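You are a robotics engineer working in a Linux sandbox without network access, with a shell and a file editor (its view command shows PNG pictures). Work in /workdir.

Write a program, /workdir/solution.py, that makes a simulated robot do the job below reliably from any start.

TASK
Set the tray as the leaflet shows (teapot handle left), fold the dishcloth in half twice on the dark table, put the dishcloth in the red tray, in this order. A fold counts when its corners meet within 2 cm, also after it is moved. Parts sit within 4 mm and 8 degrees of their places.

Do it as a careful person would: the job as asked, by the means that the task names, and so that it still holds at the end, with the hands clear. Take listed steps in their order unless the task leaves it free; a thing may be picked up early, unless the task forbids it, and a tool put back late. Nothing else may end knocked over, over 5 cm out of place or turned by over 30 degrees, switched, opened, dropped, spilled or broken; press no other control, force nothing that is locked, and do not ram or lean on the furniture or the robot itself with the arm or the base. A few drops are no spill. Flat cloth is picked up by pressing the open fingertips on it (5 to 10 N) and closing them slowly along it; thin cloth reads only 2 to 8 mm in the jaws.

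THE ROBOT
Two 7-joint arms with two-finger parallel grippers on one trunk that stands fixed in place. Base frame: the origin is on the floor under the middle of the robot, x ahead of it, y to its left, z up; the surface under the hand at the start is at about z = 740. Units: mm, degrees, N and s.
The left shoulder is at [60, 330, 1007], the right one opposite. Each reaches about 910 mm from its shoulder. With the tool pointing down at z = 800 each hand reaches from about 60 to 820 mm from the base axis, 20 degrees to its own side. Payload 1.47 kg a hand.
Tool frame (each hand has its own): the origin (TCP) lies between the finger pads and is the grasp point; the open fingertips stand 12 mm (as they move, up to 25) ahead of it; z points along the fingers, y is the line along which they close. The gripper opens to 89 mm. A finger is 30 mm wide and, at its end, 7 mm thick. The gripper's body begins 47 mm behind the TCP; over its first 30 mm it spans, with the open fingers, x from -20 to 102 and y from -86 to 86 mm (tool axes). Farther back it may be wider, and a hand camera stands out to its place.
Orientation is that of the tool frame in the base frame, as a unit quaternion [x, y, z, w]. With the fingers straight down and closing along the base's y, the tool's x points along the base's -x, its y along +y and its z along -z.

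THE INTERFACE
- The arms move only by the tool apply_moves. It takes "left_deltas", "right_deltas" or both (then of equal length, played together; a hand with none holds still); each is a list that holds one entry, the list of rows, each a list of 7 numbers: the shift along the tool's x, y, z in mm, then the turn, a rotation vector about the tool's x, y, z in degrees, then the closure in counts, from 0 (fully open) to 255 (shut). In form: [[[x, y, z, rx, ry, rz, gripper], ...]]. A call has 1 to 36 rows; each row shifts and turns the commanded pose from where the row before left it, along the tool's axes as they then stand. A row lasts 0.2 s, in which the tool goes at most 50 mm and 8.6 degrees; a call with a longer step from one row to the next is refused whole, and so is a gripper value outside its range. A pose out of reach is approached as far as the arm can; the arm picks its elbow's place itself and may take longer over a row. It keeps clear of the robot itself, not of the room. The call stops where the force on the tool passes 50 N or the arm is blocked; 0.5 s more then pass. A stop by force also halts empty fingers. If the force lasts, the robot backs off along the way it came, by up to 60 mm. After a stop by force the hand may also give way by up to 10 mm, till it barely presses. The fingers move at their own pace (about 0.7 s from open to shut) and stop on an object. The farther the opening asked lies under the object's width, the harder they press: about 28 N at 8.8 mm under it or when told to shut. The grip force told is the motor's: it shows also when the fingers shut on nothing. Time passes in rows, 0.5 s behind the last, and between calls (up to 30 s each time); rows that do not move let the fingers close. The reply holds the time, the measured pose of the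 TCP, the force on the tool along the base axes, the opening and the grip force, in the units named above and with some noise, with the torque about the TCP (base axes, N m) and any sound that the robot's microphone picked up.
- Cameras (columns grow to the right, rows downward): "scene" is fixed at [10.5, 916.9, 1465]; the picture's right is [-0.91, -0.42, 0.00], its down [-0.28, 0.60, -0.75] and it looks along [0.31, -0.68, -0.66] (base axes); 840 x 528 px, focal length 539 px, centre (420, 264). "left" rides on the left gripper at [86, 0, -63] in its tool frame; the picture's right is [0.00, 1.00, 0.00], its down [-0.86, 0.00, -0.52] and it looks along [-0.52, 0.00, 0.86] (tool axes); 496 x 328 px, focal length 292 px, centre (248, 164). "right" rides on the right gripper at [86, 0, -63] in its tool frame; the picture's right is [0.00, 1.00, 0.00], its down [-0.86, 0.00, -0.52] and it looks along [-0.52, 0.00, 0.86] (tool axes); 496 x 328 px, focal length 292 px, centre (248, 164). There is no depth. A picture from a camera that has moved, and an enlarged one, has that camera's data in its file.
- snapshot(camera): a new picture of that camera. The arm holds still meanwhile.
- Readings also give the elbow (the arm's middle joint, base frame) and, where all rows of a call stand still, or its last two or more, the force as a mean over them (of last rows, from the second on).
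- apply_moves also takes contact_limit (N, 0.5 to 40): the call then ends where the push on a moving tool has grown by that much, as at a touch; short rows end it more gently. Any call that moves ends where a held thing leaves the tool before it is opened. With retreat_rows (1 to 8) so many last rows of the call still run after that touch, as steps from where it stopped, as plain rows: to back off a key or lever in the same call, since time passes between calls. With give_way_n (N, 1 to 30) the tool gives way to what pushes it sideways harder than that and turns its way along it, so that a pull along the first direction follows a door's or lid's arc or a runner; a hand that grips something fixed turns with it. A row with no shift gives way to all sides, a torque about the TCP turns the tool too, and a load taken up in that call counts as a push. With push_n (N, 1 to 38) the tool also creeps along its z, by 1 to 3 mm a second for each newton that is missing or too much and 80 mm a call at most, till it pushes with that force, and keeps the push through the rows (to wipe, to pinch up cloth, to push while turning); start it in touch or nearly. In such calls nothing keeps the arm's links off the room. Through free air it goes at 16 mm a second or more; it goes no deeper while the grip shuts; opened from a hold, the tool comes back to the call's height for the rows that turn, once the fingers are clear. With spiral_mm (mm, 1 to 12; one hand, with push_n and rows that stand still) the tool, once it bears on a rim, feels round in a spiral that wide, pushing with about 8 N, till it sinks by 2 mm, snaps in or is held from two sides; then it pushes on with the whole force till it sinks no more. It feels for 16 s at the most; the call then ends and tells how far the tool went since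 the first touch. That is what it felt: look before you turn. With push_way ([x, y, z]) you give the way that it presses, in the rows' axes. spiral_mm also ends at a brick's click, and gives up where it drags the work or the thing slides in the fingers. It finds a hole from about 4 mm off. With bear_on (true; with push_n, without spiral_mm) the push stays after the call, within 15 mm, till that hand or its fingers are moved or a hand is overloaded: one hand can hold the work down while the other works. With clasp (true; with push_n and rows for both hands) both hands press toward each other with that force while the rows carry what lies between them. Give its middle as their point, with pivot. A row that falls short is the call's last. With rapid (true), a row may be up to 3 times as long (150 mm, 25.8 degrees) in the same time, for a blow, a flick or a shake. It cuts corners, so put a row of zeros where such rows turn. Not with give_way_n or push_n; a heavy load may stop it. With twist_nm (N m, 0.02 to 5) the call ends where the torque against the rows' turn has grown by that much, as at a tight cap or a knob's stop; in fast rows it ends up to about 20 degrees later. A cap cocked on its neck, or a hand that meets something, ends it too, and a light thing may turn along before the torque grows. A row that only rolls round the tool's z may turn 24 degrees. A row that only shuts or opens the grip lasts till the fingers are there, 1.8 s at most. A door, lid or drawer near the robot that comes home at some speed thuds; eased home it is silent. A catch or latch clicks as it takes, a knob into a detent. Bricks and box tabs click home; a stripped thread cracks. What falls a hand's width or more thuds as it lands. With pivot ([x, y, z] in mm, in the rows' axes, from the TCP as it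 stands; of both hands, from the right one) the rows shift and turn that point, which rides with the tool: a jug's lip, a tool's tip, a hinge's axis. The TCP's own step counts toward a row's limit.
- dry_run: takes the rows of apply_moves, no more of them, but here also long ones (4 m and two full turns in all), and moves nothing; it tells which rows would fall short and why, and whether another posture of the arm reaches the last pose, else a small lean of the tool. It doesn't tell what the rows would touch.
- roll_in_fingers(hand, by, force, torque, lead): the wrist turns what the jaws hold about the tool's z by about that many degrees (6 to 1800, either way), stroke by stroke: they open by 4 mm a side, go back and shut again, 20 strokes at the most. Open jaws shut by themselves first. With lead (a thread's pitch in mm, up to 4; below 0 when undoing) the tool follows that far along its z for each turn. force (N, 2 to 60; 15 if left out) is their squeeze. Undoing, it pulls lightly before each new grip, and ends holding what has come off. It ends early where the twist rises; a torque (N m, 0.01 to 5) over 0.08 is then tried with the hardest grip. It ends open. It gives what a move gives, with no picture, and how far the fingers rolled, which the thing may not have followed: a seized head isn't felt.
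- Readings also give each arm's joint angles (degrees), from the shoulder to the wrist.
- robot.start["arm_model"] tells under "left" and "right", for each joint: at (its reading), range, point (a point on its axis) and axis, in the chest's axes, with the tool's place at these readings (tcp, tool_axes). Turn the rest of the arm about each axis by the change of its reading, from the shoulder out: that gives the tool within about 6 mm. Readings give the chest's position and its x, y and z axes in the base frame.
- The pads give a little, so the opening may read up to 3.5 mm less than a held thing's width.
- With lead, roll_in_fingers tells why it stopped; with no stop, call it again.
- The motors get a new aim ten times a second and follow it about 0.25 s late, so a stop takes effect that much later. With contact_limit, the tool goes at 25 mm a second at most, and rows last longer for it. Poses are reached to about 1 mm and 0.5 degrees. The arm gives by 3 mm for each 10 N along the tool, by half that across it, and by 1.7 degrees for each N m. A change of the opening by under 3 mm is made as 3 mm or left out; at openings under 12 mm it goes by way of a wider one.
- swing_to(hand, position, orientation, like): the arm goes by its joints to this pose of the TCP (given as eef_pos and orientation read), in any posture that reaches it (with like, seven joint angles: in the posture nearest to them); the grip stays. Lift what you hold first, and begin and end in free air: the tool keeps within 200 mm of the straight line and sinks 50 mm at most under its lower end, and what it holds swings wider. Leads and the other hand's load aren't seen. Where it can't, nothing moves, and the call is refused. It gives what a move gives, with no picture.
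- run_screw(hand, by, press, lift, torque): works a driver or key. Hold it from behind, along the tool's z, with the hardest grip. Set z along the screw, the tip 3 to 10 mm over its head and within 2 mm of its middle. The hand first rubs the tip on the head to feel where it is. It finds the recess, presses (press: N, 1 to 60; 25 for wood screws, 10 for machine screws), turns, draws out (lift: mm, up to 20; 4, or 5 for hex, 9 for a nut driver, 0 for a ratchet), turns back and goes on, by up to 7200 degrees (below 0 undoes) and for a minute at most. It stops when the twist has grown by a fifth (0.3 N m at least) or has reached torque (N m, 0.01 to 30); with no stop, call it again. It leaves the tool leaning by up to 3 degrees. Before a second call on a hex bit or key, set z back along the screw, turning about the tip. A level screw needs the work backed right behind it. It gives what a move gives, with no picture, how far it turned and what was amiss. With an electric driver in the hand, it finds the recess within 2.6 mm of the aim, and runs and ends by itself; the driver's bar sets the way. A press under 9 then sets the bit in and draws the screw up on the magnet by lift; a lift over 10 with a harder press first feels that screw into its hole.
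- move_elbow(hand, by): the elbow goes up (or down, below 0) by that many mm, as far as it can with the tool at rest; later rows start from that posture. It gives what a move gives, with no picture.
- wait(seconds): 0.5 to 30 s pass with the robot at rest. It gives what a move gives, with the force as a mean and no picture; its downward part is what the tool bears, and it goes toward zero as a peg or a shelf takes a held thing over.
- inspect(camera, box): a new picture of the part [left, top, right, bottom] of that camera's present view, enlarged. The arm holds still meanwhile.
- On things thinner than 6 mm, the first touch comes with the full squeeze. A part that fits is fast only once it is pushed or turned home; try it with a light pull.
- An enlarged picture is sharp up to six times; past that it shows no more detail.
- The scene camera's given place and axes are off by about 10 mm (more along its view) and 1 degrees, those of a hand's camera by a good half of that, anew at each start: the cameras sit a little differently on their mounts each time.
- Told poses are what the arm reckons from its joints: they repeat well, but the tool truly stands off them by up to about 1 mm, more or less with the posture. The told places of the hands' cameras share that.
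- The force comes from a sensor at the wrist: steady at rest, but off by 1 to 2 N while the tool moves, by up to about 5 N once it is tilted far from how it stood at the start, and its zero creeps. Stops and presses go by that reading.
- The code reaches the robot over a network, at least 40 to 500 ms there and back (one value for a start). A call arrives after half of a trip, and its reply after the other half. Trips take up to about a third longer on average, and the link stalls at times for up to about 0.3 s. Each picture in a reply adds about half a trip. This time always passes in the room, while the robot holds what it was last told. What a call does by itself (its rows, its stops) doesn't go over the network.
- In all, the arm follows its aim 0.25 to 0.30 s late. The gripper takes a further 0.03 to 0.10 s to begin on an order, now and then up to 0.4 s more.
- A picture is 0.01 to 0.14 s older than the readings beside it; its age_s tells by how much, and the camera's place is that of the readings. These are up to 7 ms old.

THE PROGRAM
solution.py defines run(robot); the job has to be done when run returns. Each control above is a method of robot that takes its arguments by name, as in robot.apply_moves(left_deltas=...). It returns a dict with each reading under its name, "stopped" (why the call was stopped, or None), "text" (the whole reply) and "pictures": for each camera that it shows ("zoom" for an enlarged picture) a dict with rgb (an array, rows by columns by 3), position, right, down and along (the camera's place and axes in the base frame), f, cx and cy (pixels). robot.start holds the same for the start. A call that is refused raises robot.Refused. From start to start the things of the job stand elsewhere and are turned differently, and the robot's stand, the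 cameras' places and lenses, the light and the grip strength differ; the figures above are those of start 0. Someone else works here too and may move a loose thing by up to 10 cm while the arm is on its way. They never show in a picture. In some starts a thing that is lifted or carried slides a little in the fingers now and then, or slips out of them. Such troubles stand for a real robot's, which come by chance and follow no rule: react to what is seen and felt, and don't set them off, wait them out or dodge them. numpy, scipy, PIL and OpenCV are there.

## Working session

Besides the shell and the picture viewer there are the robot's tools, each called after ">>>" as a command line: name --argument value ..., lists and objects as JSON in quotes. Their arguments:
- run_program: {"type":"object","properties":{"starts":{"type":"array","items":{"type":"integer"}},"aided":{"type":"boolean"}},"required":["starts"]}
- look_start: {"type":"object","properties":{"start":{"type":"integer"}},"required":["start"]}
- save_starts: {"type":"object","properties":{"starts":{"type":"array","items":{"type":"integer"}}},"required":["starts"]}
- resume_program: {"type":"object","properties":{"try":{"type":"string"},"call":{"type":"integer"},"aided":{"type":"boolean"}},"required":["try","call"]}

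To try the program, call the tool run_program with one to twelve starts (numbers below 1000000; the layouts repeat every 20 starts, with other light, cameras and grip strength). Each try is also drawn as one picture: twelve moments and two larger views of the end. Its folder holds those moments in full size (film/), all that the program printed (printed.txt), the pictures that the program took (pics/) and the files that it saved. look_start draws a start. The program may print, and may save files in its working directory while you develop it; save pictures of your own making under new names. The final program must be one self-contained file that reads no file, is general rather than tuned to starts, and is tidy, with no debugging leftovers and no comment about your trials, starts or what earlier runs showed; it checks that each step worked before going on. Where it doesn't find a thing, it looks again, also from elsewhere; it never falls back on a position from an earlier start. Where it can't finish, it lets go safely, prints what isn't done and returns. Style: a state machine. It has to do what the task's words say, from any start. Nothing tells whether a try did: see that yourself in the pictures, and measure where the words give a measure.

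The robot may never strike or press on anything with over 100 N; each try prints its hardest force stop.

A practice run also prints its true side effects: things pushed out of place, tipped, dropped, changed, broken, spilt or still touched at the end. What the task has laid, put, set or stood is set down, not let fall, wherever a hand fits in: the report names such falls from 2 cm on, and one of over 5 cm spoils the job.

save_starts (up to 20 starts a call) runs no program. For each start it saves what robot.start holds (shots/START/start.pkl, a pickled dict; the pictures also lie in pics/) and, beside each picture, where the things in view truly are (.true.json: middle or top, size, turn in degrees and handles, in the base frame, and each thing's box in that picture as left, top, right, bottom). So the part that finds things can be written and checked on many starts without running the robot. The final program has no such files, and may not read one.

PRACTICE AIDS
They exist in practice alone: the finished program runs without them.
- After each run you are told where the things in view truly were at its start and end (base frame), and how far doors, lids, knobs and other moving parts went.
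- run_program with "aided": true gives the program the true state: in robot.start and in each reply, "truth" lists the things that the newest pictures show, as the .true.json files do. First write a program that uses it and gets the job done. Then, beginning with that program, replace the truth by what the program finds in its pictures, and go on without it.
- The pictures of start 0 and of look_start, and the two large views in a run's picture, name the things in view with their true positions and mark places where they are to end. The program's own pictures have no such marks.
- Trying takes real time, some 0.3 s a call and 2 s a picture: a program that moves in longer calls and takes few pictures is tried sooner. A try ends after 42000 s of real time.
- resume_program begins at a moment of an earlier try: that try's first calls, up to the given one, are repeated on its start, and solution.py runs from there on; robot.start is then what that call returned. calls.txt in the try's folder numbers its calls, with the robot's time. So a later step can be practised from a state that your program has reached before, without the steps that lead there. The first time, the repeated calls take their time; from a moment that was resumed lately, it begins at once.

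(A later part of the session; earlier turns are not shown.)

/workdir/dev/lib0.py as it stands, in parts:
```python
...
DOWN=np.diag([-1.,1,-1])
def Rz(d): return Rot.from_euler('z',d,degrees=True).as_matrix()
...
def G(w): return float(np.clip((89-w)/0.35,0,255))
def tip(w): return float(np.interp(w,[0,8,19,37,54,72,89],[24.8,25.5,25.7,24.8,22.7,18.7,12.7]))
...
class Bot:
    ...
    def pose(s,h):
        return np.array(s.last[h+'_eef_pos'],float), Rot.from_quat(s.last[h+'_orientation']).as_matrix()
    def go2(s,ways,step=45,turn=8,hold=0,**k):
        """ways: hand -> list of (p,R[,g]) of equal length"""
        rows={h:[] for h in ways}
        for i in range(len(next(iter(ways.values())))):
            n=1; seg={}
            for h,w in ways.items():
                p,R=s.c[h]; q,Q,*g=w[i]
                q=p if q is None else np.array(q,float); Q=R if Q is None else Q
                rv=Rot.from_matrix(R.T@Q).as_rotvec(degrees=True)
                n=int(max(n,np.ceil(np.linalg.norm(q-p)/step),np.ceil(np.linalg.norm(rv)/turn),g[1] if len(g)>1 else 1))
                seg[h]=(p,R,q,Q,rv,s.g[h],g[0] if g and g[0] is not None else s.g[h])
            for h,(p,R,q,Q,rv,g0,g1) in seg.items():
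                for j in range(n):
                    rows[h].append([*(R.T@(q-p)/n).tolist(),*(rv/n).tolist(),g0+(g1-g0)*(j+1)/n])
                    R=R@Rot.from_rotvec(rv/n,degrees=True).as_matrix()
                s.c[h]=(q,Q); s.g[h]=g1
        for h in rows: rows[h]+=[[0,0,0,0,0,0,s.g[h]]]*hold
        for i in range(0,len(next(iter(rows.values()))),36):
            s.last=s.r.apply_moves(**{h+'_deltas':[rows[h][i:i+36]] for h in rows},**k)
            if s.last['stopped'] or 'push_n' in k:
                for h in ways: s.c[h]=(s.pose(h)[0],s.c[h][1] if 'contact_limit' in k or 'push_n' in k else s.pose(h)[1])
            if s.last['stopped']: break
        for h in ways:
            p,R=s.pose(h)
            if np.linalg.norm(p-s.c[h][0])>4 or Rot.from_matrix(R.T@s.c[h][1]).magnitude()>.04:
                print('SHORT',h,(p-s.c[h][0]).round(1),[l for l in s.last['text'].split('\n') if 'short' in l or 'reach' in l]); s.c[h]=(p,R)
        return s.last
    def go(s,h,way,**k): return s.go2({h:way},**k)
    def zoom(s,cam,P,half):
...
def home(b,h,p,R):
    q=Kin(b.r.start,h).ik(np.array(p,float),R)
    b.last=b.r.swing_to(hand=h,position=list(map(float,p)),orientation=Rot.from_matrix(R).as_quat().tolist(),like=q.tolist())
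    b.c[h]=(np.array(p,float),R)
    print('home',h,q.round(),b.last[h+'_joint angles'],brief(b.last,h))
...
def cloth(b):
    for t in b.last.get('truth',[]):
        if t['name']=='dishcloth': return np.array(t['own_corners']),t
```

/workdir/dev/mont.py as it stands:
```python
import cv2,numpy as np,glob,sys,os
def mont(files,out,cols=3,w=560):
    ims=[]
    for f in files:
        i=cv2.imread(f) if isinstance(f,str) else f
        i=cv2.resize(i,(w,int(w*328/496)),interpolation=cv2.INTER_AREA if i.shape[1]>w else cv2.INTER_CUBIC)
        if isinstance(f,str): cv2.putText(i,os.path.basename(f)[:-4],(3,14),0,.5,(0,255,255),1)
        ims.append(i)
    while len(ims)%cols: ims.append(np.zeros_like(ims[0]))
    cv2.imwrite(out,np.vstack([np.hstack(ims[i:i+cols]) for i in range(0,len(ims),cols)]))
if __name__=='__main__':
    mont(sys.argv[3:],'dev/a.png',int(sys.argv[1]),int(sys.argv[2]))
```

>>> run_program --starts '[11,16,2,3,7,1]' --aided true

```text
start 11: the program ran to its end; ended at 41 s after 25 calls; force stops 0; side effects: none; picture: runs/007_start11/film.png
truly, at the start (base frame, mm): clay teapot middle [415.0, 356.0, 772.0], turned -3.0 degrees; tea strainer middle [331.0, 190.0, 758.0], turned 95.0 degrees; teapot lid middle [345.0, 109.0, 756.0], turned 84.0 degrees; green tea caddy middle [442.0, 223.0, 775.0], turned 100.0 degrees; caddy lid middle [576.0, 94.0, 750.0], turned 160.0 degrees; tasting cup middle [613.0, 477.0, 765.0], turned -10.0 degrees; tasting cup middle [518.0, 539.0, 765.0], turned 152.0 degrees; tasting cup middle [681.0, 586.0, 765.0], turned -40.0 degrees; tasting cup middle [411.0, 516.0, 765.0], turned 85.0 degrees; dishcloth middle [469.0, -90.0, 741.0], its own corners [[296.0, 56.0, 741.0],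 [292.0, -218.0, 741.0], [634.0, -228.0, 741.0], [638.0, 45.0, 742.0]], 100% lying open; dark table top [630.0, 50.0, 740.0], turned -90.0 degrees; towel basket top [500.0, -350.0, 745.0], turned -90.0 degrees; bamboo tea tray middle [585.0, 275.0, 748.0], turned -90.0 degrees
truly, at the end (base frame, mm): clay teapot middle [415.0, 356.0, 772.0], turned -3.0 degrees; tea strainer middle [331.0, 190.0, 758.0], turned 95.0 degrees; teapot lid middle [345.0, 109.0, 756.0], turned 84.0 degrees; green tea caddy middle [442.0, 223.0, 775.0], turned 100.0 degrees; caddy lid middle [576.0, 94.0, 750.0], turned 160.0 degrees; tasting cup middle [613.0, 477.0, 765.0], turned -10.0 degrees; tasting cup middle [518.0, 539.0, 765.0], turned 152.0 degrees; tasting cup middle [411.0, 516.0, 765.0], turned 85.0 degrees; dishcloth middle [524.0, -125.0, 745.0], its own corners [[389.0, -94.0, 741.0], [565.0, -249.0, 745.0], [622.0, -248.0, 741.0], [617.0, 26.0, 742.0]], 55% lying open; dark table top [630.0, 50.0, 740.0], turned -90.0 degrees; towel basket top [500.0, -350.0, 745.0], turned -90.0 degrees; red tray middle [500.0, -350.0, 755.0], turned -90.0 degrees; tea tray leaflet middle [826.0, 205.0, 873.0], turned -78.0 degrees; bamboo tea tray middle [585.0, 275.0, 748.0], turned -90.0 degrees
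PARAM 386 40 8 16 110 8 0
home right [  8. -22.   0. 133.  -0.  69.  68.] [5.9, -21.7, 1.9, 133.0, 1.0, 68.8, 67.2] t=4.9 p=[419.8, -278.0, 999.7] q=[0.866, -0.499, -0.002, -0.001] F=[-0.3, 0.2, 0.0] w=88.8 ff=0.0 
home left [ 19. -18.   0. 130.   0.  68. -41.] [19.4, -18.2, -0.3, 130.0, -0.2, 68.3, -40.7] t=7.9 p=[419.8, 205.8, 999.9] q=[0.866, -0.499, 0.0, -0.001] F=[0.3, -0.2, 0.1] w=88.8 ff=0.2 
before NR NL FR FL [[291, -218, 741], [296, 56, 741], [634, -228, 741], [638, 45, 742]] w 39.7 39.7 0.0 0.0 err [[-343.0, 10.0, 0.0], [-342.0, 11.0, -1.0]]
pinched NR NL FR FL [[309, -217, 741], [308, 54, 741], [615, -244, 741], [631, 29, 742]] w 0.0 3.5 22.3 4.0 err [[-306.0, 27.0, 0.0], [-323.0, 25.0, -1.0]]
lifted NR NL FR FL [[308, -216, 757], [289, 48, 741], [612, -248, 741], [632, 25, 742]] w 0.0 1.9 22.6 27.9 err [[-304.0, 32.0, 16.0], [-343.0, 23.0, -1.0]]
mid NR NL FR FL [[437, -229, 850], [318, -75, 741], [622, -247, 741], [618, 26, 742]] w 0.0 1.9 22.3 28.0 err [[-185.0, 18.0, 109.0], [-300.0, -101.0, -1.0]]
end NR NL FR FL [[568, -244, 745], [389, -94, 741], [622, -248, 741], [617, 26, 742]] w 0.0 1.9 22.4 27.6 err [[-54.0, 4.0, 4.0], [-228.0, -120.0, -1.0]]
open NR NL FR FL [[549, -242, 746], [388, -94, 741], [622, -248, 741], [617, 26, 742]] w 30.0 30.0 0.0 0.1 err [[-73.0, 6.0, 5.0], [-229.0, -120.0, -1.0]]
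up NR NL FR FL [[565, -249, 745], [389, -94, 741], [622, -248, 741], [617, 26, 742]] w 30.0 30.0 0.0 0.0 err [[-57.0, -1.0, 4.0], [-228.0, -120.0, -1.0]]

start 16: the program ran to its end; ended at 42 s after 25 calls; force stops 0; side effects: none; picture: runs/007_start16/film.png
truly, at the start (base frame, mm): clay teapot middle [411.0, 280.0, 772.0], turned -1.0 degrees; tea strainer middle [344.0, 159.0, 758.0], turned 100.0 degrees; teapot lid middle [352.0, 78.0, 756.0], turned 87.0 degrees; green tea caddy middle [447.0, 143.0, 775.0], turned 93.0 degrees; caddy lid middle [433.0, 55.0, 750.0], turned 81.0 degrees; tasting cup middle [353.0, 433.0, 765.0], turned 66.0 degrees; tasting cup middle [583.0, 520.0, 765.0], turned -10.0 degrees; tasting cup middle [582.0, 414.0, 765.0], turned -98.0 degrees; tasting cup middle [445.0, 468.0, 765.0], turned -119.0 degrees; dishcloth middle [528.0, -133.0, 741.0], its own corners [[346.0, 1.0, 741.0], [359.0, -272.0, 741.0], [702.0, -261.0, 741.0], [689.0, 12.0, 742.0]], 100% lying open; dark table top [630.0, 0.0, 740.0], turned -90.0 degrees; bamboo tea tray middle [585.0, 225.0, 748.0], turned -90.0 degrees; red tray middle [500.0, -400.0, 755.0], turned -90.0 degrees
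truly, at the end (base frame, mm): clay teapot middle [411.0, 280.0, 772.0], turned -1.0 degrees; tea strainer middle [344.0, 159.0, 758.0], turned 100.0 degrees; teapot lid middle [352.0, 78.0, 756.0], turned 87.0 degrees; green tea caddy middle [447.0, 143.0, 775.0], turned 93.0 degrees; caddy lid middle [433.0, 55.0, 750.0], turned 81.0 degrees; tasting cup middle [353.0, 433.0, 765.0], turned 66.0 degrees; tasting cup middle [583.0, 520.0, 765.0], turned -10.0 degrees; tasting cup middle [582.0, 414.0, 765.0], turned -98.0 degrees; tasting cup middle [445.0, 468.0, 765.0], turned -119.0 degrees; dishcloth middle [523.0, -133.0, 741.0], its own corners [[343.0, 0.0, 741.0], [355.0, -272.0, 741.0], [697.0, -260.0, 741.0], [682.0, 14.0, 742.0]], 100% lying open; dark table top [630.0, 0.0, 740.0], turned -90.0 degrees; tea tray leaflet middle [856.0, 174.0, 873.0], turned -90.0 degrees; red tray middle [500.0, -400.0, 755.0], turned -90.0 degrees; bamboo tea tray middle [585.0, 225.0, 748.0], turned -90.0 degrees
PARAM 392 30 -6 14 110 8 0
home right [  1. -22.   0. 134.  -0.  69.  61.] [0.8, -22.5, 0.5, 133.6, 0.0, 68.7, 61.2] t=5.0 p=[420.5, -321.9, 999.7] q=[0.866, -0.499, 0.001, 0.001] F=[0.0, 0.3, -0.2] w=88.9 ff=0.0 
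home left [ 25. -15.   0. 127.  -0.  68. -35.] [24.4, -14.9, 0.4, 127.0, 0.3, 68.1, -35.2] t=8.0 p=[420.2, 162.2, 999.6] q=[0.866, -0.499, -0.001, 0.001] F=[-0.1, 0.1, 0.1] w=88.9 ff=0.0 
before NR NL FR FL [[359, -272, 741], [346, 1, 741], [702, -261, 741], [689, 12, 742]] w 29.5 29.9 0.0 0.1 err [[-343.0, -11.0, 0.0], [-343.0, -11.0, -1.0]]
pinched NR NL FR FL [[360, -273, 740], [348, 0, 740], [698, -260, 741], [682, 14, 742]] w 0.0 0.0 23.0 22.6 err [[-338.0, -13.0, -1.0], [-334.0, -14.0, -2.0]]
lifted NR NL FR FL [[355, -272, 741], [343, 0, 741], [697, -260, 741], [682, 14, 742]] w 0.0 0.0 22.7 22.7 err [[-342.0, -12.0, 0.0], [-339.0, -14.0, -1.0]]
mid NR NL FR FL [[355, -272, 741], [343, 0, 741], [697, -260, 741], [682, 14, 742]] w 0.0 0.0 22.5 22.3 err [[-342.0, -12.0, 0.0], [-339.0, -14.0, -1.0]]
end NR NL FR FL [[355, -272, 741], [343, 0, 741], [697, -260, 741], [682, 14, 742]] w 0.0 0.0 23.0 23.1 err [[-342.0, -12.0, 0.0], [-339.0, -14.0, -1.0]]
open NR NL FR FL [[355, -272, 741], [343, 0, 741], [697, -260, 741], [682, 14, 742]] w 29.9 29.9 0.1 0.1 err [[-342.0, -12.0, 0.0], [-339.0, -14.0, -1.0]]
up NR NL FR FL [[355, -272, 741], [343, 0, 741], [697, -260, 741], [682, 14, 742]] w 29.9 29.9 0.0 0.1 err [[-342.0, -12.0, 0.0], [-339.0, -14.0, -1.0]]

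start 2: the program ran to its end; ended at 37 s after 25 calls; force stops 0; side effects: none; picture: runs/007_start2/film.png
truly, at the start (base frame, mm): clay teapot middle [375.0, 211.0, 772.0], turned -2.0 degrees; tea strainer middle [344.0, 62.0, 758.0], turned 84.0 degrees; teapot lid middle [353.0, -33.0, 756.0], turned 116.0 degrees; green tea caddy middle [441.0, 55.0, 775.0], turned 96.0 degrees; caddy lid middle [507.0, -53.0, 750.0], turned 87.0 degrees; tasting cup middle [590.0, 319.0, 765.0], turned 132.0 degrees; tasting cup middle [591.0, 431.0, 765.0], turned -9.0 degrees; tasting cup middle [502.0, 366.0, 765.0], turned 27.0 degrees; tasting cup middle [339.0, 374.0, 765.0], turned -117.0 degrees; dishcloth middle [491.0, -249.0, 741.0], its own corners [[317.0, -104.0, 741.0], [314.0, -377.0, 741.0], [657.0, -386.0, 741.0], [660.0, -113.0, 742.0]], 100% lying open; dark table top [630.0, -100.0, 740.0], turned -90.0 degrees; towel basket top [500.0, -500.0, 745.0], turned -90.0 degrees; bamboo tea tray middle [585.0, 125.0, 748.0], turned -90.0 degrees; red tray middle [500.0, -500.0, 755.0], turned -90.0 degrees; tea tray leaflet middle [826.0, 163.0, 873.0], turned -94.0 degrees
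truly, at the end (base frame, mm): clay teapot middle [375.0, 211.0, 772.0], turned -2.0 degrees; tea strainer middle [344.0, 62.0, 758.0], turned 84.0 degrees; teapot lid middle [353.0, -33.0, 756.0], turned 116.0 degrees; green tea caddy middle [441.0, 55.0, 775.0], turned 96.0 degrees; caddy lid middle [507.0, -53.0, 750.0], turned 87.0 degrees; tasting cup middle [590.0, 319.0, 765.0], turned 132.0 degrees; tasting cup middle [591.0, 431.0, 765.0], turned -9.0 degrees; tasting cup middle [502.0, 366.0, 765.0], turned 27.0 degrees; tasting cup middle [339.0, 374.0, 765.0], turned -117.0 degrees; dishcloth middle [478.0, -253.0, 741.0], its own corners [[311.0, -108.0, 741.0], [300.0, -376.0, 741.0], [641.0, -394.0, 741.0], [648.0, -120.0, 742.0]], 100% lying open; dark table top [630.0, -100.0, 740.0], turned -90.0 degrees; towel basket top [500.0, -500.0, 745.0], turned -90.0 degrees; red tray middle [500.0, -500.0, 755.0], turned -90.0 degrees; bamboo tea tray middle [585.0, 125.0, 748.0], turned -90.0 degrees; tea tray leaflet middle [826.0, 163.0, 873.0], turned -94.0 degrees
PARAM 444 40 -10 14 110 15 0
home right [-16. -19.   0. 131.  -0.  68.  44.] [-18.6, -19.3, 1.9, 130.9, 0.8, 68.4, 42.8] t=4.9 p=[420.0, -435.9, 1000.1] q=[0.866, -0.499, 0.0, -0.001] F=[0.1, -0.2, 0.2] w=88.8 ff=0.1 
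home left [ 38.  -3.   0. 115.  -0.  68. -22.] [45.0, -3.5, -6.6, 115.5, -0.5, 67.8, -21.4] t=8.3 p=[419.6, 46.4, 999.8] q=[0.866, -0.501, 0.002, -0.001] F=[-0.1, 0.2, 0.1] w=88.8 ff=0.1 
before NR NL FR FL [[314, -377, 741], [317, -104, 741], [657, -386, 741], [660, -113, 742]] w 40.3 39.9 0.1 0.0 err [[-343.0, 9.0, 0.0], [-343.0, 9.0, -1.0]]
pinched NR NL FR FL [[326, -377, 741], [318, -106, 740], [641, -393, 741], [648, -120, 742]] w 0.0 0.0 21.7 22.5 err [[-315.0, 16.0, 0.0], [-330.0, 14.0, -2.0]]
lifted NR NL FR FL [[300, -376, 741], [311, -108, 741], [641, -394, 741], [648, -120, 742]] w 0.0 0.0 22.5 22.7 err [[-341.0, 18.0, 0.0], [-337.0, 12.0, -1.0]]
mid NR NL FR FL [[300, -376, 741], [311, -108, 741], [641, -394, 741], [648, -120, 742]] w 0.0 0.0 22.4 22.9 err [[-341.0, 18.0, 0.0], [-337.0, 12.0, -1.0]]
SHORT left [-20.7   2.9  48.1] ['left hand out of reach, approached as far as the arm can: row 10 (row 10: the arm is stretched; short by 19.0 mm and 0.0 degrees)']
SHORT right [-7.8  0.4 33.2] ['left hand out of reach, approached as far as the arm can: row 10 (row 10: the arm is stretched; short by 19.0 mm and 0.0 degrees)']
end NR NL FR FL [[300, -376, 741], [311, -108, 741], [641, -394, 741], [648, -120, 742]] w 0.0 0.0 22.5 22.2 err [[-341.0, 18.0, 0.0], [-337.0, 12.0, -1.0]]
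open NR NL FR FL [[300, -376, 741], [311, -108, 741], [641, -394, 741], [648, -120, 742]] w 30.0 30.0 0.0 0.0 err [[-341.0, 18.0, 0.0], [-337.0, 12.0, -1.0]]
SHORT left [-19.9   3.6 -65.7] ['left hand out of reach, approached as far as the arm can: row 1 (row 1: the arm is stretched; short by 10.0 mm and 0.0 degrees)']
SHORT right [ -6.7   0.1 -68.9] ['left hand out of reach, approached as far as the arm can: row 1 (row 1: the arm is stretched; short by 10.0 mm and 0.0 degrees)']
up NR NL FR FL [[300, -376, 741], [311, -108, 741], [641, -394, 741], [648, -120, 742]] w 30.0 30.0 0.1 0.1 err [[-341.0, 18.0, 0.0], [-337.0, 12.0, -1.0]]

start 3: the program ran to its end; ended at 38 s after 25 calls; force stops 0; side effects: none; picture: runs/007_start3/film.png
truly, at the start (base frame, mm): clay teapot middle [343.0, 243.0, 772.0], turned 0.0 degrees; tea strainer middle [280.0, 108.0, 758.0], turned 87.0 degrees; teapot lid middle [292.0, 17.0, 756.0], turned 76.0 degrees; green tea caddy middle [379.0, 102.0, 775.0], turned -90.0 degrees; caddy lid middle [397.0, 19.0, 750.0], turned 89.0 degrees; tasting cup middle [561.0, 428.0, 765.0], turned 93.0 degrees; tasting cup middle [354.0, 486.0, 765.0], turned -78.0 degrees; tasting cup middle [367.0, 405.0, 765.0], turned -51.0 degrees; tasting cup middle [637.0, 383.0, 765.0], turned -152.0 degrees; dishcloth middle [498.0, -190.0, 741.0], its own corners [[325.0, -43.0, 741.0], [320.0, -317.0, 741.0], [663.0, -329.0, 741.0], [668.0, -55.0, 742.0]], 100% lying open; dark table top [580.0, -50.0, 740.0], turned -90.0 degrees; towel basket top [450.0, -450.0, 745.0], turned -90.0 degrees; bamboo tea tray middle [535.0, 175.0, 748.0], turned -90.0 degrees; red tray middle [450.0, -450.0, 755.0], turned -90.0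 degrees; tea tray leaflet middle [799.0, 195.0, 873.0], turned -89.0 degrees
truly, at the end (base frame, mm): clay teapot middle [343.0, 243.0, 772.0], turned 0.0 degrees; tea strainer middle [280.0, 108.0, 758.0], turned 87.0 degrees; teapot lid middle [292.0, 17.0, 756.0], turned 76.0 degrees; green tea caddy middle [379.0, 102.0, 775.0], turned -90.0 degrees; caddy lid middle [397.0, 19.0, 750.0], turned 89.0 degrees; tasting cup middle [561.0, 428.0, 765.0], turned 93.0 degrees; tasting cup middle [354.0, 486.0, 765.0], turned -78.0 degrees; tasting cup middle [367.0, 405.0, 765.0], turned -51.0 degrees; tasting cup middle [637.0, 383.0, 765.0], turned -152.0 degrees; dishcloth middle [554.0, -236.0, 746.0], its own corners [[388.0, -273.0, 741.0], [608.0, -312.0, 748.0], [646.0, -340.0, 741.0], [637.0, -68.0, 742.0]], 60% lying open; dark table top [580.0, -50.0, 740.0], turned -90.0 degrees; red tray middle [450.0, -450.0, 755.0], turned -90.0 degrees; bamboo tea tray middle [535.0, 175.0, 748.0], turned -90.0 degrees; tea tray leaflet middle [799.0, 195.0, 873.0], turned -89.0 degrees
PARAM 400 28 7 16 130 15 0
home right [ -8. -22.   0. 133.   0.  69.  52.] [-6.4, -21.8, -1.3, 133.0, -0.2, 68.9, 52.7] t=4.8 p=[419.9, -379.0, 1000.2] q=[0.865, -0.502, -0.002, -0.002] F=[0.2, 0.0, 0.1] w=88.8 ff=0.0 
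home left [ 32. -10.   0. 122.  -0.  68. -28.] [33.3, -9.9, -1.5, 122.0, -0.1, 68.0, -28.1] t=7.8 p=[420.1, 107.5, 1000.3] q=[0.866, -0.499, -0.002, 0.001] F=[0.1, -0.1, 0.0] w=88.8 ff=0.1 
before NR NL FR FL [[320, -317, 741], [325, -43, 741], [663, -329, 741], [668, -55, 742]] w 28.3 28.3 0.2 0.1 err [[-343.0, 12.0, 0.0], [-343.0, 12.0, -1.0]]
pinched NR NL FR FL [[326, -307, 741], [333, -45, 741], [648, -339, 741], [661, -65, 742]] w 0.0 1.6 22.8 28.1 err [[-322.0, 32.0, 0.0], [-328.0, 20.0, -1.0]]
lifted NR NL FR FL [[329, -281, 741], [319, -47, 741], [645, -341, 741], [660, -68, 742]] w 0.0 1.6 22.6 27.8 err [[-316.0, 60.0, 0.0], [-341.0, 21.0, -1.0]]
mid NR NL FR FL [[476, -298, 853], [322, -184, 749], [646, -340, 741], [639, -67, 742]] w 0.0 1.6 23.0 27.5 err [[-170.0, 42.0, 112.0], [-317.0, -117.0, 7.0]]
end NR NL FR FL [[602, -313, 743], [391, -267, 760], [646, -340, 741], [637, -68, 742]] w 0.0 1.6 22.9 27.8 err [[-44.0, 27.0, 2.0], [-246.0, -199.0, 18.0]]
open NR NL FR FL [[602, -304, 743], [388, -273, 741], [646, -340, 741], [637, -68, 742]] w 30.0 29.6 0.0 0.1 err [[-44.0, 36.0, 2.0], [-249.0, -205.0, -1.0]]
up NR NL FR FL [[608, -312, 748], [388, -273, 741], [646, -340, 741], [637, -68, 742]] w 30.0 29.6 0.0 0.1 err [[-38.0, 28.0, 7.0], [-249.0, -205.0, -1.0]]

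start 7: the program ran to its end; ended at 40 s after 25 calls; force stops 0; side effects: none; picture: runs/007_start7/film.png
truly, at the start (base frame, mm): clay teapot middle [389.0, 343.0, 772.0], turned -6.0 degrees; tea strainer middle [338.0, 209.0, 758.0], turned 98.0 degrees; teapot lid middle [331.0, 126.0, 756.0], turned 94.0 degrees; green tea caddy middle [435.0, 198.0, 775.0], turned 83.0 degrees; caddy lid middle [452.0, 122.0, 750.0], turned 83.0 degrees; tasting cup middle [645.0, 488.0, 765.0], turned 62.0 degrees; tasting cup middle [624.0, 588.0, 765.0], turned 146.0 degrees; tasting cup middle [429.0, 483.0, 765.0], turned -67.0 degrees; tasting cup middle [451.0, 575.0, 765.0], turned -150.0 degrees; dishcloth middle [532.0, -87.0, 741.0], its own corners [[365.0, 66.0, 741.0], [349.0, -206.0, 741.0], [691.0, -233.0, 741.0], [707.0, 41.0, 742.0]], 100% lying open; dark table top [630.0, 50.0, 740.0], turned -90.0 degrees; towel basket top [500.0, -350.0, 745.0], turned -90.0 degrees; bamboo tea tray middle [585.0, 275.0, 748.0], turned -90.0 degrees; red tray middle [500.0, -350.0, 755.0], turned -90.0 degrees
truly, at the end (base frame, mm): clay teapot middle [389.0, 343.0, 772.0], turned -6.0 degrees; tea strainer middle [338.0, 209.0, 758.0], turned 98.0 degrees; teapot lid middle [331.0, 126.0, 756.0], turned 94.0 degrees; green tea caddy middle [435.0, 198.0, 775.0], turned 83.0 degrees; caddy lid middle [452.0, 122.0, 750.0], turned 83.0 degrees; tasting cup middle [645.0, 488.0, 765.0], turned 62.0 degrees; tasting cup middle [624.0, 588.0, 765.0], turned 146.0 degrees; tasting cup middle [429.0, 483.0, 765.0], turned -67.0 degrees; tasting cup middle [451.0, 575.0, 765.0], turned -150.0 degrees; dishcloth middle [597.0, -86.0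, 746.0], its own corners [[599.0, 60.0, 751.0], [549.0, -195.0, 749.0], [671.0, -226.0, 741.0], [682.0, 47.0, 742.0]], 48% lying open; dark table top [630.0, 50.0, 740.0], turned -90.0 degrees; red tray middle [500.0, -350.0, 755.0], turned -90.0 degrees; bamboo tea tray middle [585.0, 275.0, 748.0], turned -90.0 degrees; tea tray leaflet middle [849.0, 274.0, 873.0], turned -87.0 degrees
PARAM 427 40 -3 14 120 15 30
home right [  7. -22.   0. 133.  -0.  69.  67.] [5.1, -21.9, 1.9, 133.2, 1.0, 68.7, 66.4] t=4.9 p=[420.0, -283.2, 999.5] q=[0.866, -0.5, -0.001, -0.002] F=[0.0, 0.0, 0.0] w=88.9 ff=0.0 
home left [ 18. -19.   0. 131.   0.  68. -42.] [18.1, -18.7, -0.3, 130.3, -0.3, 68.5, -42.1] t=8.1 p=[420.4, 215.8, 1000.6] q=[0.866, -0.5, -0.002, -0.001] F=[0.2, 0.0, 0.2] w=88.9 ff=0.1 
before NR NL FR FL [[349, -206, 741], [365, 66, 741], [691, -233, 741], [707, 41, 742]] w 40.5 40.5 0.1 0.0 err [[-342.0, 27.0, 0.0], [-342.0, 25.0, -1.0]]
pinched NR NL FR FL [[368, -207, 741], [384, 65, 741], [674, -228, 741], [687, 46, 742]] w 3.3 2.4 2.4 27.5 err [[-306.0, 21.0, 0.0], [-303.0, 19.0, -1.0]]
SHORT left [-2.8  0.6 -3.6] []
SHORT right [-2.6 -0.7 -3.3] []
lifted NR NL FR FL [[368, -209, 761], [384, 66, 760], [671, -226, 741], [682, 47, 742]] w 3.3 2.4 3.1 28.0 err [[-303.0, 17.0, 20.0], [-298.0, 19.0, 18.0]]
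mid NR NL FR FL [[509, -217, 869], [523, 57, 868], [671, -226, 741], [682, 47, 742]] w 3.3 2.4 3.1 27.6 err [[-162.0, 9.0, 128.0], [-159.0, 10.0, 126.0]]
SHORT left [-62.3   3.8  89.4] ['left hand out of reach, approached as far as the arm can: row 6 (row 6: the arm is stretched; short by 9.0 mm and 1.0 degrees)']
SHORT right [-56.4   3.1  86.9] ['left hand out of reach, approached as far as the arm can: row 6 (row 6: the arm is stretched; short by 9.0 mm and 1.0 degrees)']
end NR NL FR FL [[600, -223, 842], [605, 51, 845], [671, -226, 741], [682, 47, 742]] w 3.3 2.4 3.3 27.8 err [[-71.0, 3.0, 101.0], [-77.0, 4.0, 103.0]]
open NR NL FR FL [[549, -195, 749], [599, 60, 751], [671, -226, 741], [682, 47, 742]] w 29.9 30.4 0.1 0.1 err [[-122.0, 31.0, 8.0], [-83.0, 13.0, 9.0]]
up NR NL FR FL [[549, -195, 749], [599, 60, 751], [671, -226, 741], [682, 47, 742]] w 29.9 30.4 0.1 0.1 err [[-122.0, 31.0, 8.0], [-83.0, 13.0, 9.0]]

start 1: the program ran to its end; ended at 44 s after 25 calls; force stops 0; side effects: none; picture: runs/007_start1/film.png
truly, at the start (base frame, mm): clay teapot middle [367.0, 294.0, 772.0], turned 1.0 degrees; tea strainer middle [361.0, 162.0, 758.0], turned 104.0 degrees; teapot lid middle [327.0, 77.0, 756.0], turned 90.0 degrees; green tea caddy middle [452.0, 164.0, 775.0], turned 94.0 degrees; caddy lid middle [431.0, 60.0, 750.0], turned 97.0 degrees; tasting cup middle [380.0, 542.0, 765.0], turned 46.0 degrees; tasting cup middle [772.0, 397.0, 765.0], turned 54.0 degrees; tasting cup middle [527.0, 416.0, 765.0], turned 47.0 degrees; tasting cup middle [376.0, 451.0, 765.0], turned -14.0 degrees; dishcloth middle [466.0, -130.0, 741.0], its own corners [[286.0, 7.0, 741.0], [295.0, -266.0, 741.0], [638.0, -261.0, 741.0],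 [629.0, 12.0, 742.0]], 100% lying open; dark table top [630.0, 0.0, 740.0], turned -90.0 degrees; towel basket top [500.0, -400.0, 745.0], turned -90.0 degrees; bamboo tea tray middle [585.0, 225.0, 748.0], turned -90.0 degrees; red tray middle [500.0, -400.0, 755.0], turned -90.0 degrees
truly, at the end (base frame, mm): clay teapot middle [367.0, 294.0, 772.0], turned 1.0 degrees; tea strainer middle [361.0, 162.0, 758.0], turned 104.0 degrees; teapot lid middle [327.0, 77.0, 756.0], turned 90.0 degrees; green tea caddy middle [452.0, 164.0, 775.0], turned 94.0 degrees; caddy lid middle [431.0, 60.0, 750.0], turned 97.0 degrees; tasting cup middle [380.0, 542.0, 765.0], turned 46.0 degrees; tasting cup middle [772.0, 397.0, 765.0], turned 54.0 degrees; tasting cup middle [527.0, 416.0, 765.0], turned 47.0 degrees; tasting cup middle [376.0, 451.0, 765.0], turned -14.0 degrees; dishcloth middle [462.0, -130.0, 741.0], its own corners [[285.0, 6.0, 741.0], [292.0, -266.0, 741.0], [634.0, -260.0, 741.0], [623.0, 14.0, 742.0]], 100% lying open; dark table top [630.0, 0.0, 740.0], turned -90.0 degrees; towel basket top [500.0, -400.0, 745.0], turned -90.0 degrees; tea tray leaflet middle [824.0, 121.0, 873.0], turned -94.0 degrees; red tray middle [500.0, -400.0, 755.0], turned -90.0 degrees; bamboo tea tray middle [585.0, 225.0, 748.0], turned -90.0 degrees
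PARAM 420 24 -2 14 120 15 0
home right [  2. -22.   0. 134.  -0.  69.  62.] [0.9, -22.5, 1.1, 133.6, 0.4, 68.7, 61.9] t=5.3 p=[420.3, -316.3, 1000.1] q=[0.866, -0.501, 0.001, 0.0] F=[0.1, 0.0, -0.3] w=88.9 ff=0.0 
home left [ 25. -15.   0. 127.  -0.  68. -35.] [22.6, -15.0, 2.1, 127.0, 0.7, 68.1, -35.7] t=8.7 p=[419.9, 162.0, 1000.4] q=[0.866, -0.5, -0.001, 0.001] F=[0.0, 0.2, 0.1] w=88.9 ff=0.1 
before NR NL FR FL [[295, -266, 741], [286, 7, 741], [638, -261, 741], [629, 12, 742]] w 24.2 24.2 0.1 0.1 err [[-343.0, -5.0, 0.0], [-343.0, -5.0, -1.0]]
pinched NR NL FR FL [[296, -265, 741], [289, 5, 740], [634, -260, 741], [623, 14, 742]] w 0.0 0.0 22.9 22.8 err [[-338.0, -5.0, 0.0], [-334.0, -9.0, -2.0]]
SHORT left [-2.5  1.8 -3.4] []
SHORT right [-2.4 -1.4 -3.2] []
lifted NR NL FR FL [[292, -266, 741], [285, 6, 741], [634, -260, 741], [623, 14, 742]] w 0.0 0.0 22.6 22.5 err [[-342.0, -6.0, 0.0], [-338.0, -8.0, -1.0]]
mid NR NL FR FL [[292, -266, 741], [285, 6, 741], [634, -260, 741], [623, 14, 742]] w 0.0 0.0 23.1 22.6 err [[-342.0, -6.0, 0.0], [-338.0, -8.0, -1.0]]
end NR NL FR FL [[292, -266, 741], [285, 6, 741], [634, -260, 741], [623, 14, 742]] w 0.0 0.0 22.7 23.5 err [[-342.0, -6.0, 0.0], [-338.0, -8.0, -1.0]]
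open NR NL FR FL [[292, -266, 741], [285, 6, 741], [634, -260, 741], [623, 14, 742]] w 30.0 30.0 0.1 0.1 err [[-342.0, -6.0, 0.0], [-338.0, -8.0, -1.0]]
up NR NL FR FL [[292, -266, 741], [285, 6, 741], [634, -260, 741], [623, 14, 742]] w 30.0 30.0 0.0 0.1 err [[-342.0, -6.0, 0.0], [-338.0, -8.0, -1.0]]
```

```bash
cd /workdir; sed -i "s/    print('home',h.*/    pass/; s/print('SHORT',h,/log('SHORT',h,/" dev/lib0.py; cat >> dev/lib0.py <<'E'
def log(*a):
    with open('log.txt','a') as f: print(*a,file=f)
Z=np.array([0,0,1.])
def unit(v): return v/np.linalg.norm(v)
def heading(v): return float(np.degrees(np.arctan2(v[1],v[0])))
E
cat > dev/e4.py <<'E'
def run(robot):
    b=Bot(robot); h='right'
    rng=np.random.default_rng(int(robot.start['left_eef_pos'][0]*10))
    C,t=cloth(b)
    home(b,'left',[420,400,1000],Rz(180)@DOWN)
    home(b,'right',[420,C[:,1].min(),950],Rz(120)@DOWN)
    ix=C[:,0].argsort(); n=ix[:2][C[ix[:2],1].argsort()]; f=ix[2:][C[ix[2:],1].argsort()]
    for k in range(14):
        b.last=robot.wait(seconds=.5); C=cloth(b)[0]
        NR,NL=C[n]; FR,FL=C[f]
        ex=unit((FR-NR)*[1,1,0]); ey=unit((NL-NR)*[1,1,0])
        W=[30,40,50,70][rng.integers(4)]; F=[6,10,14][rng.integers(3)]; tail=9; slow=[3.5,8,100][rng.integers(3)]
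        sg=1 if k%2 else -1
        P=(NR if sg>0 else FR)+sg*ex*(W/2+tail)+ey*18
        R=Rz(90+heading(ex))@DOWN
        b.go(h,[(np.r_[P[:2],810],R,G(W)),(np.r_[P[:2],744+tip(W)],R)],hold=1)
        r0=b.last
        r=b.go(h,[(None,None,None,3)],push_n=F,bear_on=True)
        tq=R.T@(np.array(r[h+'_ft_torque'])-r0[h+'_ft_torque']); Rm=b.pose(h)[1]; z1=r[h+'_eef_pos'][2]
        kk=max(int((W-13)/slow),0)
        r2=b.go(h,([(None,None,G(13),kk)] if kk else [])+[(None,None,255,1),(None,None,255,2)],push_n=F)
        if k<4: robot.snapshot(camera=h)
        b.go(h,[(np.r_[P[:2],790],R)],step=15,hold=1); r3=b.last
        log(f"W{W} F{F} slow{slow} sg{sg} Fz={r[h+'_force'][2]} z={z1-tip(W):.1f} bal={tq[0]/(F*(W+7)/2000):.2f} tilt={np.degrees(Rm[2,1]):.2f},{np.degrees(Rm[2,0]):.2f} -> w={r2[h+'_gripper_width']} ff={r2[h+'_finger_force']} lift w={r3[h+'_gripper_width']} ff={r3[h+'_finger_force']} dt={r2['time_s']-r['time_s']:.1f}")
        b.go(h,[(np.r_[P[:2],775]-sg*ex*6,R),(None,None,G(70),1),(np.r_[P[:2],820],R)],step=15)
    b.zoom('scene',(NL+FR)/2+[0,0,50],190)
E
cat dev/lib0.py dev/e4.py > solution.py
```

```text
(no output)
```

>>> run_program --starts '[11,16,7]' --aided true

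```text
start 11: the program ran to its end; ended at 210 s after 91 calls; force stops 0; side effects: none; picture: runs/008_start11/film.png
truly, at the start (base frame, mm): clay teapot middle [415.0, 356.0, 772.0], turned -3.0 degrees; tea strainer middle [331.0, 190.0, 758.0], turned 95.0 degrees; teapot lid middle [345.0, 109.0, 756.0], turned 84.0 degrees; green tea caddy middle [442.0, 223.0, 775.0], turned 100.0 degrees; caddy lid middle [576.0, 94.0, 750.0], turned 160.0 degrees; tasting cup middle [613.0, 477.0, 765.0], turned -10.0 degrees; tasting cup middle [518.0, 539.0, 765.0], turned 152.0 degrees; tasting cup middle [681.0, 586.0, 765.0], turned -40.0 degrees; tasting cup middle [411.0, 516.0, 765.0], turned 85.0 degrees; dishcloth middle [469.0, -90.0, 741.0], its own corners [[296.0, 56.0, 741.0], [292.0, -218.0, 741.0], [634.0, -228.0, 741.0], [638.0, 45.0, 742.0]], 100% lying open; dark table top [630.0, 50.0, 740.0], turned -90.0 degrees; towel basket top [500.0, -350.0, 745.0], turned -90.0 degrees; bamboo tea tray middle [585.0, 275.0, 748.0], turned -90.0 degrees
truly, at the end (base frame, mm): clay teapot middle [415.0, 356.0, 772.0], turned -3.0 degrees; tea strainer middle [331.0, 190.0, 758.0], turned 95.0 degrees; teapot lid middle [345.0, 109.0, 756.0], turned 84.0 degrees; green tea caddy middle [442.0, 223.0, 775.0], turned 100.0 degrees; caddy lid middle [576.0, 94.0, 750.0], turned 160.0 degrees; tasting cup middle [613.0, 477.0, 765.0], turned -10.0 degrees; tasting cup middle [518.0, 539.0, 765.0], turned 152.0 degrees; tasting cup middle [681.0, 586.0, 765.0], turned -40.0 degrees; tasting cup middle [411.0, 516.0, 765.0], turned 85.0 degrees; dishcloth middle [453.0, -129.0, 742.0], its own corners [[274.0, 4.0, 741.0],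 [297.0, -266.0, 741.0], [592.0, -256.0, 741.0], [618.0, 7.0, 742.0]], 98% lying open; dark table top [630.0, 50.0, 740.0], turned -90.0 degrees; towel basket top [502.0, -355.0, 745.0], turned -91.0 degrees; red tray middle [502.0, -355.0, 755.0], turned -91.0 degrees; bamboo tea tray middle [585.0, 275.0, 748.0], turned -90.0 degrees

start 16: the program ran to its end; ended at 229 s after 91 calls; force stops 1, the hardest at 50 N; side effects: none; picture: runs/008_start16/film.png
truly, at the start (base frame, mm): clay teapot middle [411.0, 280.0, 772.0], turned -1.0 degrees; tea strainer middle [344.0, 159.0, 758.0], turned 100.0 degrees; teapot lid middle [352.0, 78.0, 756.0], turned 87.0 degrees; green tea caddy middle [447.0, 143.0, 775.0], turned 93.0 degrees; caddy lid middle [433.0, 55.0, 750.0], turned 81.0 degrees; tasting cup middle [353.0, 433.0, 765.0], turned 66.0 degrees; tasting cup middle [583.0, 520.0, 765.0], turned -10.0 degrees; tasting cup middle [582.0, 414.0, 765.0], turned -98.0 degrees; tasting cup middle [445.0, 468.0, 765.0], turned -119.0 degrees; dishcloth middle [528.0, -133.0, 741.0], its own corners [[346.0, 1.0, 741.0], [359.0, -272.0, 741.0], [702.0, -261.0, 741.0], [689.0, 12.0, 742.0]], 100% lying open; dark table top [630.0, 0.0, 740.0], turned -90.0 degrees; bamboo tea tray middle [585.0, 225.0, 748.0], turned -90.0 degrees; red tray middle [500.0, -400.0, 755.0], turned -90.0 degrees
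truly, at the end (base frame, mm): clay teapot middle [411.0, 280.0, 772.0], turned -1.0 degrees; tea strainer middle [344.0, 159.0, 758.0], turned 100.0 degrees; teapot lid middle [352.0, 78.0, 756.0], turned 87.0 degrees; green tea caddy middle [447.0, 143.0, 775.0], turned 93.0 degrees; caddy lid middle [433.0, 55.0, 750.0], turned 81.0 degrees; tasting cup middle [353.0, 433.0, 765.0], turned 66.0 degrees; tasting cup middle [583.0, 520.0, 765.0], turned -10.0 degrees; tasting cup middle [582.0, 414.0, 765.0], turned -98.0 degrees; tasting cup middle [445.0, 468.0, 765.0], turned -119.0 degrees; dishcloth middle [544.0, -187.0, 742.0], its own corners [[370.0, -47.0, 741.0], [380.0, -296.0, 741.0], [695.0, -328.0, 743.0], [713.0, -59.0, 742.0]], 95% lying open; dark table top [630.0, 0.0, 740.0], turned -90.0 degrees; red tray middle [455.0, -407.0, 755.0], turned -90.0 degrees; bamboo tea tray middle [585.0, 225.0, 748.0], turned -90.0 degrees

start 7: the program ran to its end; ended at 245 s after 91 calls; force stops 1, the hardest at 50 N; side effects: none; picture: runs/008_start7/film.png
truly, at the start (base frame, mm): clay teapot middle [389.0, 343.0, 772.0], turned -6.0 degrees; tea strainer middle [338.0, 209.0, 758.0], turned 98.0 degrees; teapot lid middle [331.0, 126.0, 756.0], turned 94.0 degrees; green tea caddy middle [435.0, 198.0, 775.0], turned 83.0 degrees; caddy lid middle [452.0, 122.0, 750.0], turned 83.0 degrees; tasting cup middle [645.0, 488.0, 765.0], turned 62.0 degrees; tasting cup middle [624.0, 588.0, 765.0], turned 146.0 degrees; tasting cup middle [429.0, 483.0, 765.0], turned -67.0 degrees; tasting cup middle [451.0, 575.0, 765.0], turned -150.0 degrees; dishcloth middle [532.0, -87.0, 741.0], its own corners [[365.0, 66.0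, 741.0], [349.0, -206.0, 741.0], [691.0, -233.0, 741.0], [707.0, 41.0, 742.0]], 100% lying open; dark table top [630.0, 50.0, 740.0], turned -90.0 degrees; towel basket top [500.0, -350.0, 745.0], turned -90.0 degrees; bamboo tea tray middle [585.0, 275.0, 748.0], turned -90.0 degrees; red tray middle [500.0, -350.0, 755.0], turned -90.0 degrees
truly, at the end (base frame, mm): clay teapot middle [389.0, 343.0, 772.0], turned -6.0 degrees; tea strainer middle [338.0, 209.0, 758.0], turned 98.0 degrees; teapot lid middle [331.0, 126.0, 756.0], turned 94.0 degrees; green tea caddy middle [435.0, 198.0, 775.0], turned 83.0 degrees; caddy lid middle [452.0, 122.0, 750.0], turned 83.0 degrees; tasting cup middle [645.0, 488.0, 765.0], turned 62.0 degrees; tasting cup middle [624.0, 588.0, 765.0], turned 146.0 degrees; tasting cup middle [429.0, 483.0, 765.0], turned -67.0 degrees; tasting cup middle [451.0, 575.0, 765.0], turned -150.0 degrees; dishcloth middle [543.0, -129.0, 743.0], its own corners [[381.0, 25.0, 741.0], [386.0, -247.0, 741.0], [652.0, -287.0, 741.0], [720.0, -30.0, 742.0]], 89% lying open; dark table top [630.0, 50.0, 740.0], turned -90.0 degrees; red tray middle [455.0, -348.0, 755.0], turned -86.0 degrees; bamboo tea tray middle [585.0, 275.0, 748.0], turned -90.0 degrees
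```

```bash
cd /workdir; cat runs/008*/log.txt | sort; python3 dev/mont.py 5 380 $(ls runs/008*/pics/*.png | grep -v 000_)
```

```text
SHORT right [ -3.8  -0.8 -11. ] []
SHORT right [ -4.2  -0.9 -10.7] []
SHORT right [ -4.5  -0.1 -11.4] []
SHORT right [ -6.7   1.3 -10.8] []
SHORT right [-1.6 -0.7 -4.1] []
SHORT right [-1.8  0.3 -4.8] []
SHORT right [-2.  -1.  -4.8] []
SHORT right [-2.1  0.  -6.3] []
SHORT right [-2.1 -0.9 -3.4] []
SHORT right [-2.2 -1.2 -5.7] []
SHORT right [-2.3 -0.3 -3.7] []
SHORT right [-2.4 -1.4 -4.4] []
SHORT right [-2.4 -1.5 -6.9] []
SHORT right [-2.5 -1.2 -5.4] []
SHORT right [-2.6 -1.3 -7.3] []
SHORT right [-2.7 -0.5 -4.6] []
SHORT right [-2.8 -1.8 -5.9] []
SHORT right [-2.9 -0.1 -6.2] []
SHORT right [-2.9 -0.2 -7.2] []
SHORT right [-2.9 -0.2 -7.8] []
SHORT right [-3.1 -0.8 -4.9] []
SHORT right [-3.1 -1.  -7. ] []
SHORT right [-3.4 -0.2 -7.5] []
SHORT right [-3.5 -1.1 -7. ] []
SHORT right [-3.6  0.  -8.7] []
SHORT right [-3.8 -0.3 -8. ] []
SHORT right [-3.8 -1.  -6.5] []
SHORT right [-3.9 -1.1 -8.9] []
SHORT right [-4.5 -1.2 -7.9] []
SHORT right [2.  0.4 3.8] []
SHORT right [2.  1.5 4.2] []
W30 F10 slow3.5 sg-1 Fz=10.6 z=740.9 bal=-0.71 tilt=-0.22,-0.26 -> w=4.4 ff=4.5 lift w=2.4 ff=27.7 dt=7.1
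W30 F10 slow3.5 sg-1 Fz=11.5 z=740.8 bal=-0.86 tilt=-0.33,0.16 -> w=2.4 ff=27.7 lift w=2.4 ff=28.3 dt=3.4
W30 F10 slow8 sg-1 Fz=10.5 z=740.6 bal=-0.72 tilt=-0.15,-0.17 -> w=2.4 ff=4.7 lift w=2.4 ff=4.2 dt=6.7
W30 F10 slow8 sg-1 Fz=9.3 z=740.8 bal=-0.79 tilt=-0.42,0.23 -> w=2.0 ff=28.5 lift w=2.0 ff=27.8 dt=2.6
W30 F10 slow8 sg-1 Fz=9.4 z=740.6 bal=-0.63 tilt=-0.24,-0.09 -> w=2.2 ff=28.1 lift w=2.2 ff=27.9 dt=2.5
W30 F14 slow100 sg-1 Fz=13.6 z=740.6 bal=-1.04 tilt=-0.31,-0.34 -> w=4.0 ff=8.6 lift w=2.9 ff=4.6 dt=6.3
W30 F14 slow100 sg-1 Fz=14.4 z=740.6 bal=-0.93 tilt=-0.00,-0.16 -> w=1.6 ff=28.1 lift w=1.6 ff=27.7 dt=1.7
W30 F14 slow100 sg1 Fz=16.3 z=740.9 bal=-0.93 tilt=-0.17,-0.32 -> w=1.6 ff=28.1 lift w=1.6 ff=27.9 dt=1.9
W30 F14 slow8 sg-1 Fz=14.6 z=740.6 bal=-0.77 tilt=-0.16,-0.33 -> w=4.0 ff=5.0 lift w=2.2 ff=28.6 dt=7.1
W40 F10 slow100 sg-1 Fz=10.3 z=740.5 bal=-0.79 tilt=-0.07,0.25 -> w=3.2 ff=5.9 lift w=2.9 ff=4.9 dt=6.3
W40 F10 slow3.5 sg-1 Fz=9.8 z=740.7 bal=-0.74 tilt=-0.08,-0.08 -> w=3.6 ff=4.1 lift w=2.5 ff=27.5 dt=7.9
W40 F10 slow8 sg-1 Fz=9.2 z=740.1 bal=0.20 tilt=-0.31,-0.34 -> w=4.0 ff=4.6 lift w=2.5 ff=27.5 dt=7.5
W40 F10 slow8 sg1 Fz=11.0 z=740.7 bal=-0.81 tilt=0.07,-0.41 -> w=2.4 ff=27.9 lift w=2.4 ff=28.0 dt=2.7
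W40 F14 slow3.5 sg1 Fz=17.8 z=740.5 bal=-1.09 tilt=0.24,0.08 -> w=2.4 ff=28.2 lift w=2.4 ff=28.2 dt=6.1
W40 F14 slow8 sg1 Fz=17.1 z=740.6 bal=-0.86 tilt=-0.09,-0.24 -> w=5.8 ff=5.0 lift w=2.5 ff=28.2 dt=7.5
W40 F6 slow100 sg-1 Fz=5.6 z=740.7 bal=-0.89 tilt=-0.08,-0.08 -> w=3.5 ff=7.7 lift w=2.0 ff=3.4 dt=6.1
W40 F6 slow100 sg1 Fz=3.4 z=742.7 bal=0.24 tilt=0.00,-0.00 -> w=31.7 ff=18.2 lift w=31.7 ff=19.0 dt=6.3
W40 F6 slow100 sg1 Fz=6.6 z=740.8 bal=-0.35 tilt=0.02,-0.49 -> w=2.5 ff=27.8 lift w=2.5 ff=27.7 dt=2.7
W40 F6 slow100 sg1 Fz=7.0 z=740.9 bal=-0.28 tilt=0.16,-0.33 -> w=2.7 ff=12.0 lift w=2.7 ff=12.1 dt=6.1
W40 F6 slow3.5 sg1 Fz=8.3 z=740.7 bal=-1.06 tilt=0.08,0.41 -> w=3.2 ff=3.4 lift w=3.2 ff=2.9 dt=7.8
W40 F6 slow8 sg1 Fz=6.9 z=740.8 bal=-0.22 tilt=-0.08,-0.08 -> w=2.4 ff=27.7 lift w=2.4 ff=28.0 dt=2.7
W40 F6 slow8 sg1 Fz=7.3 z=740.9 bal=-0.13 tilt=0.16,-0.17 -> w=2.4 ff=27.9 lift w=2.4 ff=27.9 dt=2.9
W50 F10 slow100 sg-1 Fz=10.3 z=740.6 bal=-0.50 tilt=-0.08,-0.08 -> w=3.5 ff=2.9 lift w=2.4 ff=28.3 dt=6.2
W50 F10 slow100 sg-1 Fz=10.9 z=740.4 bal=-0.60 tilt=-0.16,0.16 -> w=3.5 ff=5.2 lift w=3.2 ff=4.1 dt=6.1
W50 F14 slow100 sg1 Fz=15.4 z=740.3 bal=-0.37 tilt=-0.07,-0.41 -> w=4.4 ff=4.6 lift w=2.4 ff=28.2 dt=6.2
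W50 F14 slow100 sg1 Fz=18.3 z=740.1 bal=-0.85 tilt=0.49,0.02 -> w=2.9 ff=12.8 lift w=2.9 ff=12.9 dt=6.3
W50 F14 slow8 sg-1 Fz=11.5 z=740.6 bal=0.29 tilt=-0.72,-0.14 -> w=31.9 ff=16.2 lift w=31.9 ff=15.8 dt=17.1
W50 F6 slow100 sg-1 Fz=5.8 z=740.6 bal=-0.15 tilt=0.00,-0.00 -> w=4.0 ff=3.7 lift w=2.4 ff=28.0 dt=6.1
W50 F6 slow100 sg1 Fz=5.6 z=767.5 bal=0.35 tilt=-0.82,0.14 -> w=0.0 ff=19.0 lift w=0.0 ff=17.7 dt=1.9
W50 F6 slow3.5 sg-1 Fz=6.2 z=740.9 bal=-0.47 tilt=0.08,-0.08 -> w=6.8 ff=9.7 lift w=2.4 ff=28.4 dt=10.2
W50 F6 slow3.5 sg-1 Fz=6.4 z=768.4 bal=-1.13 tilt=0.73,-0.03 -> w=0.0 ff=22.6 lift w=0.0 ff=22.4 dt=4.1
W50 F6 slow8 sg-1 Fz=6.8 z=740.6 bal=-0.08 tilt=0.08,0.08 -> w=3.5 ff=3.8 lift w=2.4 ff=28.2 dt=7.7
W50 F6 slow8 sg1 Fz=9.7 z=740.7 bal=-0.88 tilt=0.08,-0.24 -> w=4.1 ff=4.0 lift w=2.4 ff=27.6 dt=7.7
W70 F10 slow100 sg1 Fz=12.4 z=739.8 bal=-0.96 tilt=0.08,-0.08 -> w=4.3 ff=8.1 lift w=3.6 ff=5.9 dt=6.4
W70 F14 slow100 sg1 Fz=7.9 z=743.7 bal=-0.19 tilt=-0.07,-0.09 -> w=31.7 ff=19.4 lift w=31.7 ff=19.1 dt=1.4
W70 F14 slow3.5 sg1 Fz=14.2 z=739.9 bal=-0.52 tilt=0.24,0.08 -> w=5.9 ff=9.0 lift w=2.7 ff=27.7 dt=12.6
W70 F14 slow8 sg-1 Fz=14.4 z=739.7 bal=-0.85 tilt=-0.08,0.08 -> w=13.0 ff=25.2 lift w=12.2 ff=25.0 dt=4.9
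W70 F6 slow100 sg-1 Fz=6.0 z=740.6 bal=-0.09 tilt=0.16,-0.16 -> w=11.9 ff=26.5 lift w=11.9 ff=26.2 dt=2.7
W70 F6 slow100 sg1 Fz=4.6 z=745.5 bal=-0.01 tilt=-0.80,-0.22 -> w=31.9 ff=18.5 lift w=31.9 ff=18.6 dt=6.1
W70 F6 slow3.5 sg1 Fz=5.4 z=743.4 bal=0.41 tilt=-0.75,0.18 -> w=31.7 ff=18.1 lift w=31.7 ff=18.4 dt=11.9
W70 F6 slow8 sg1 Fz=3.7 z=744.3 bal=0.00 tilt=-0.01,0.16 -> w=31.7 ff=19.1 lift w=31.7 ff=18.7 dt=18.9
W70 F6 slow8 sg1 Fz=7.3 z=740.7 bal=-0.42 tilt=0.00,-0.00 -> w=3.3 ff=7.1 lift w=3.3 ff=6.9 dt=13.5
```

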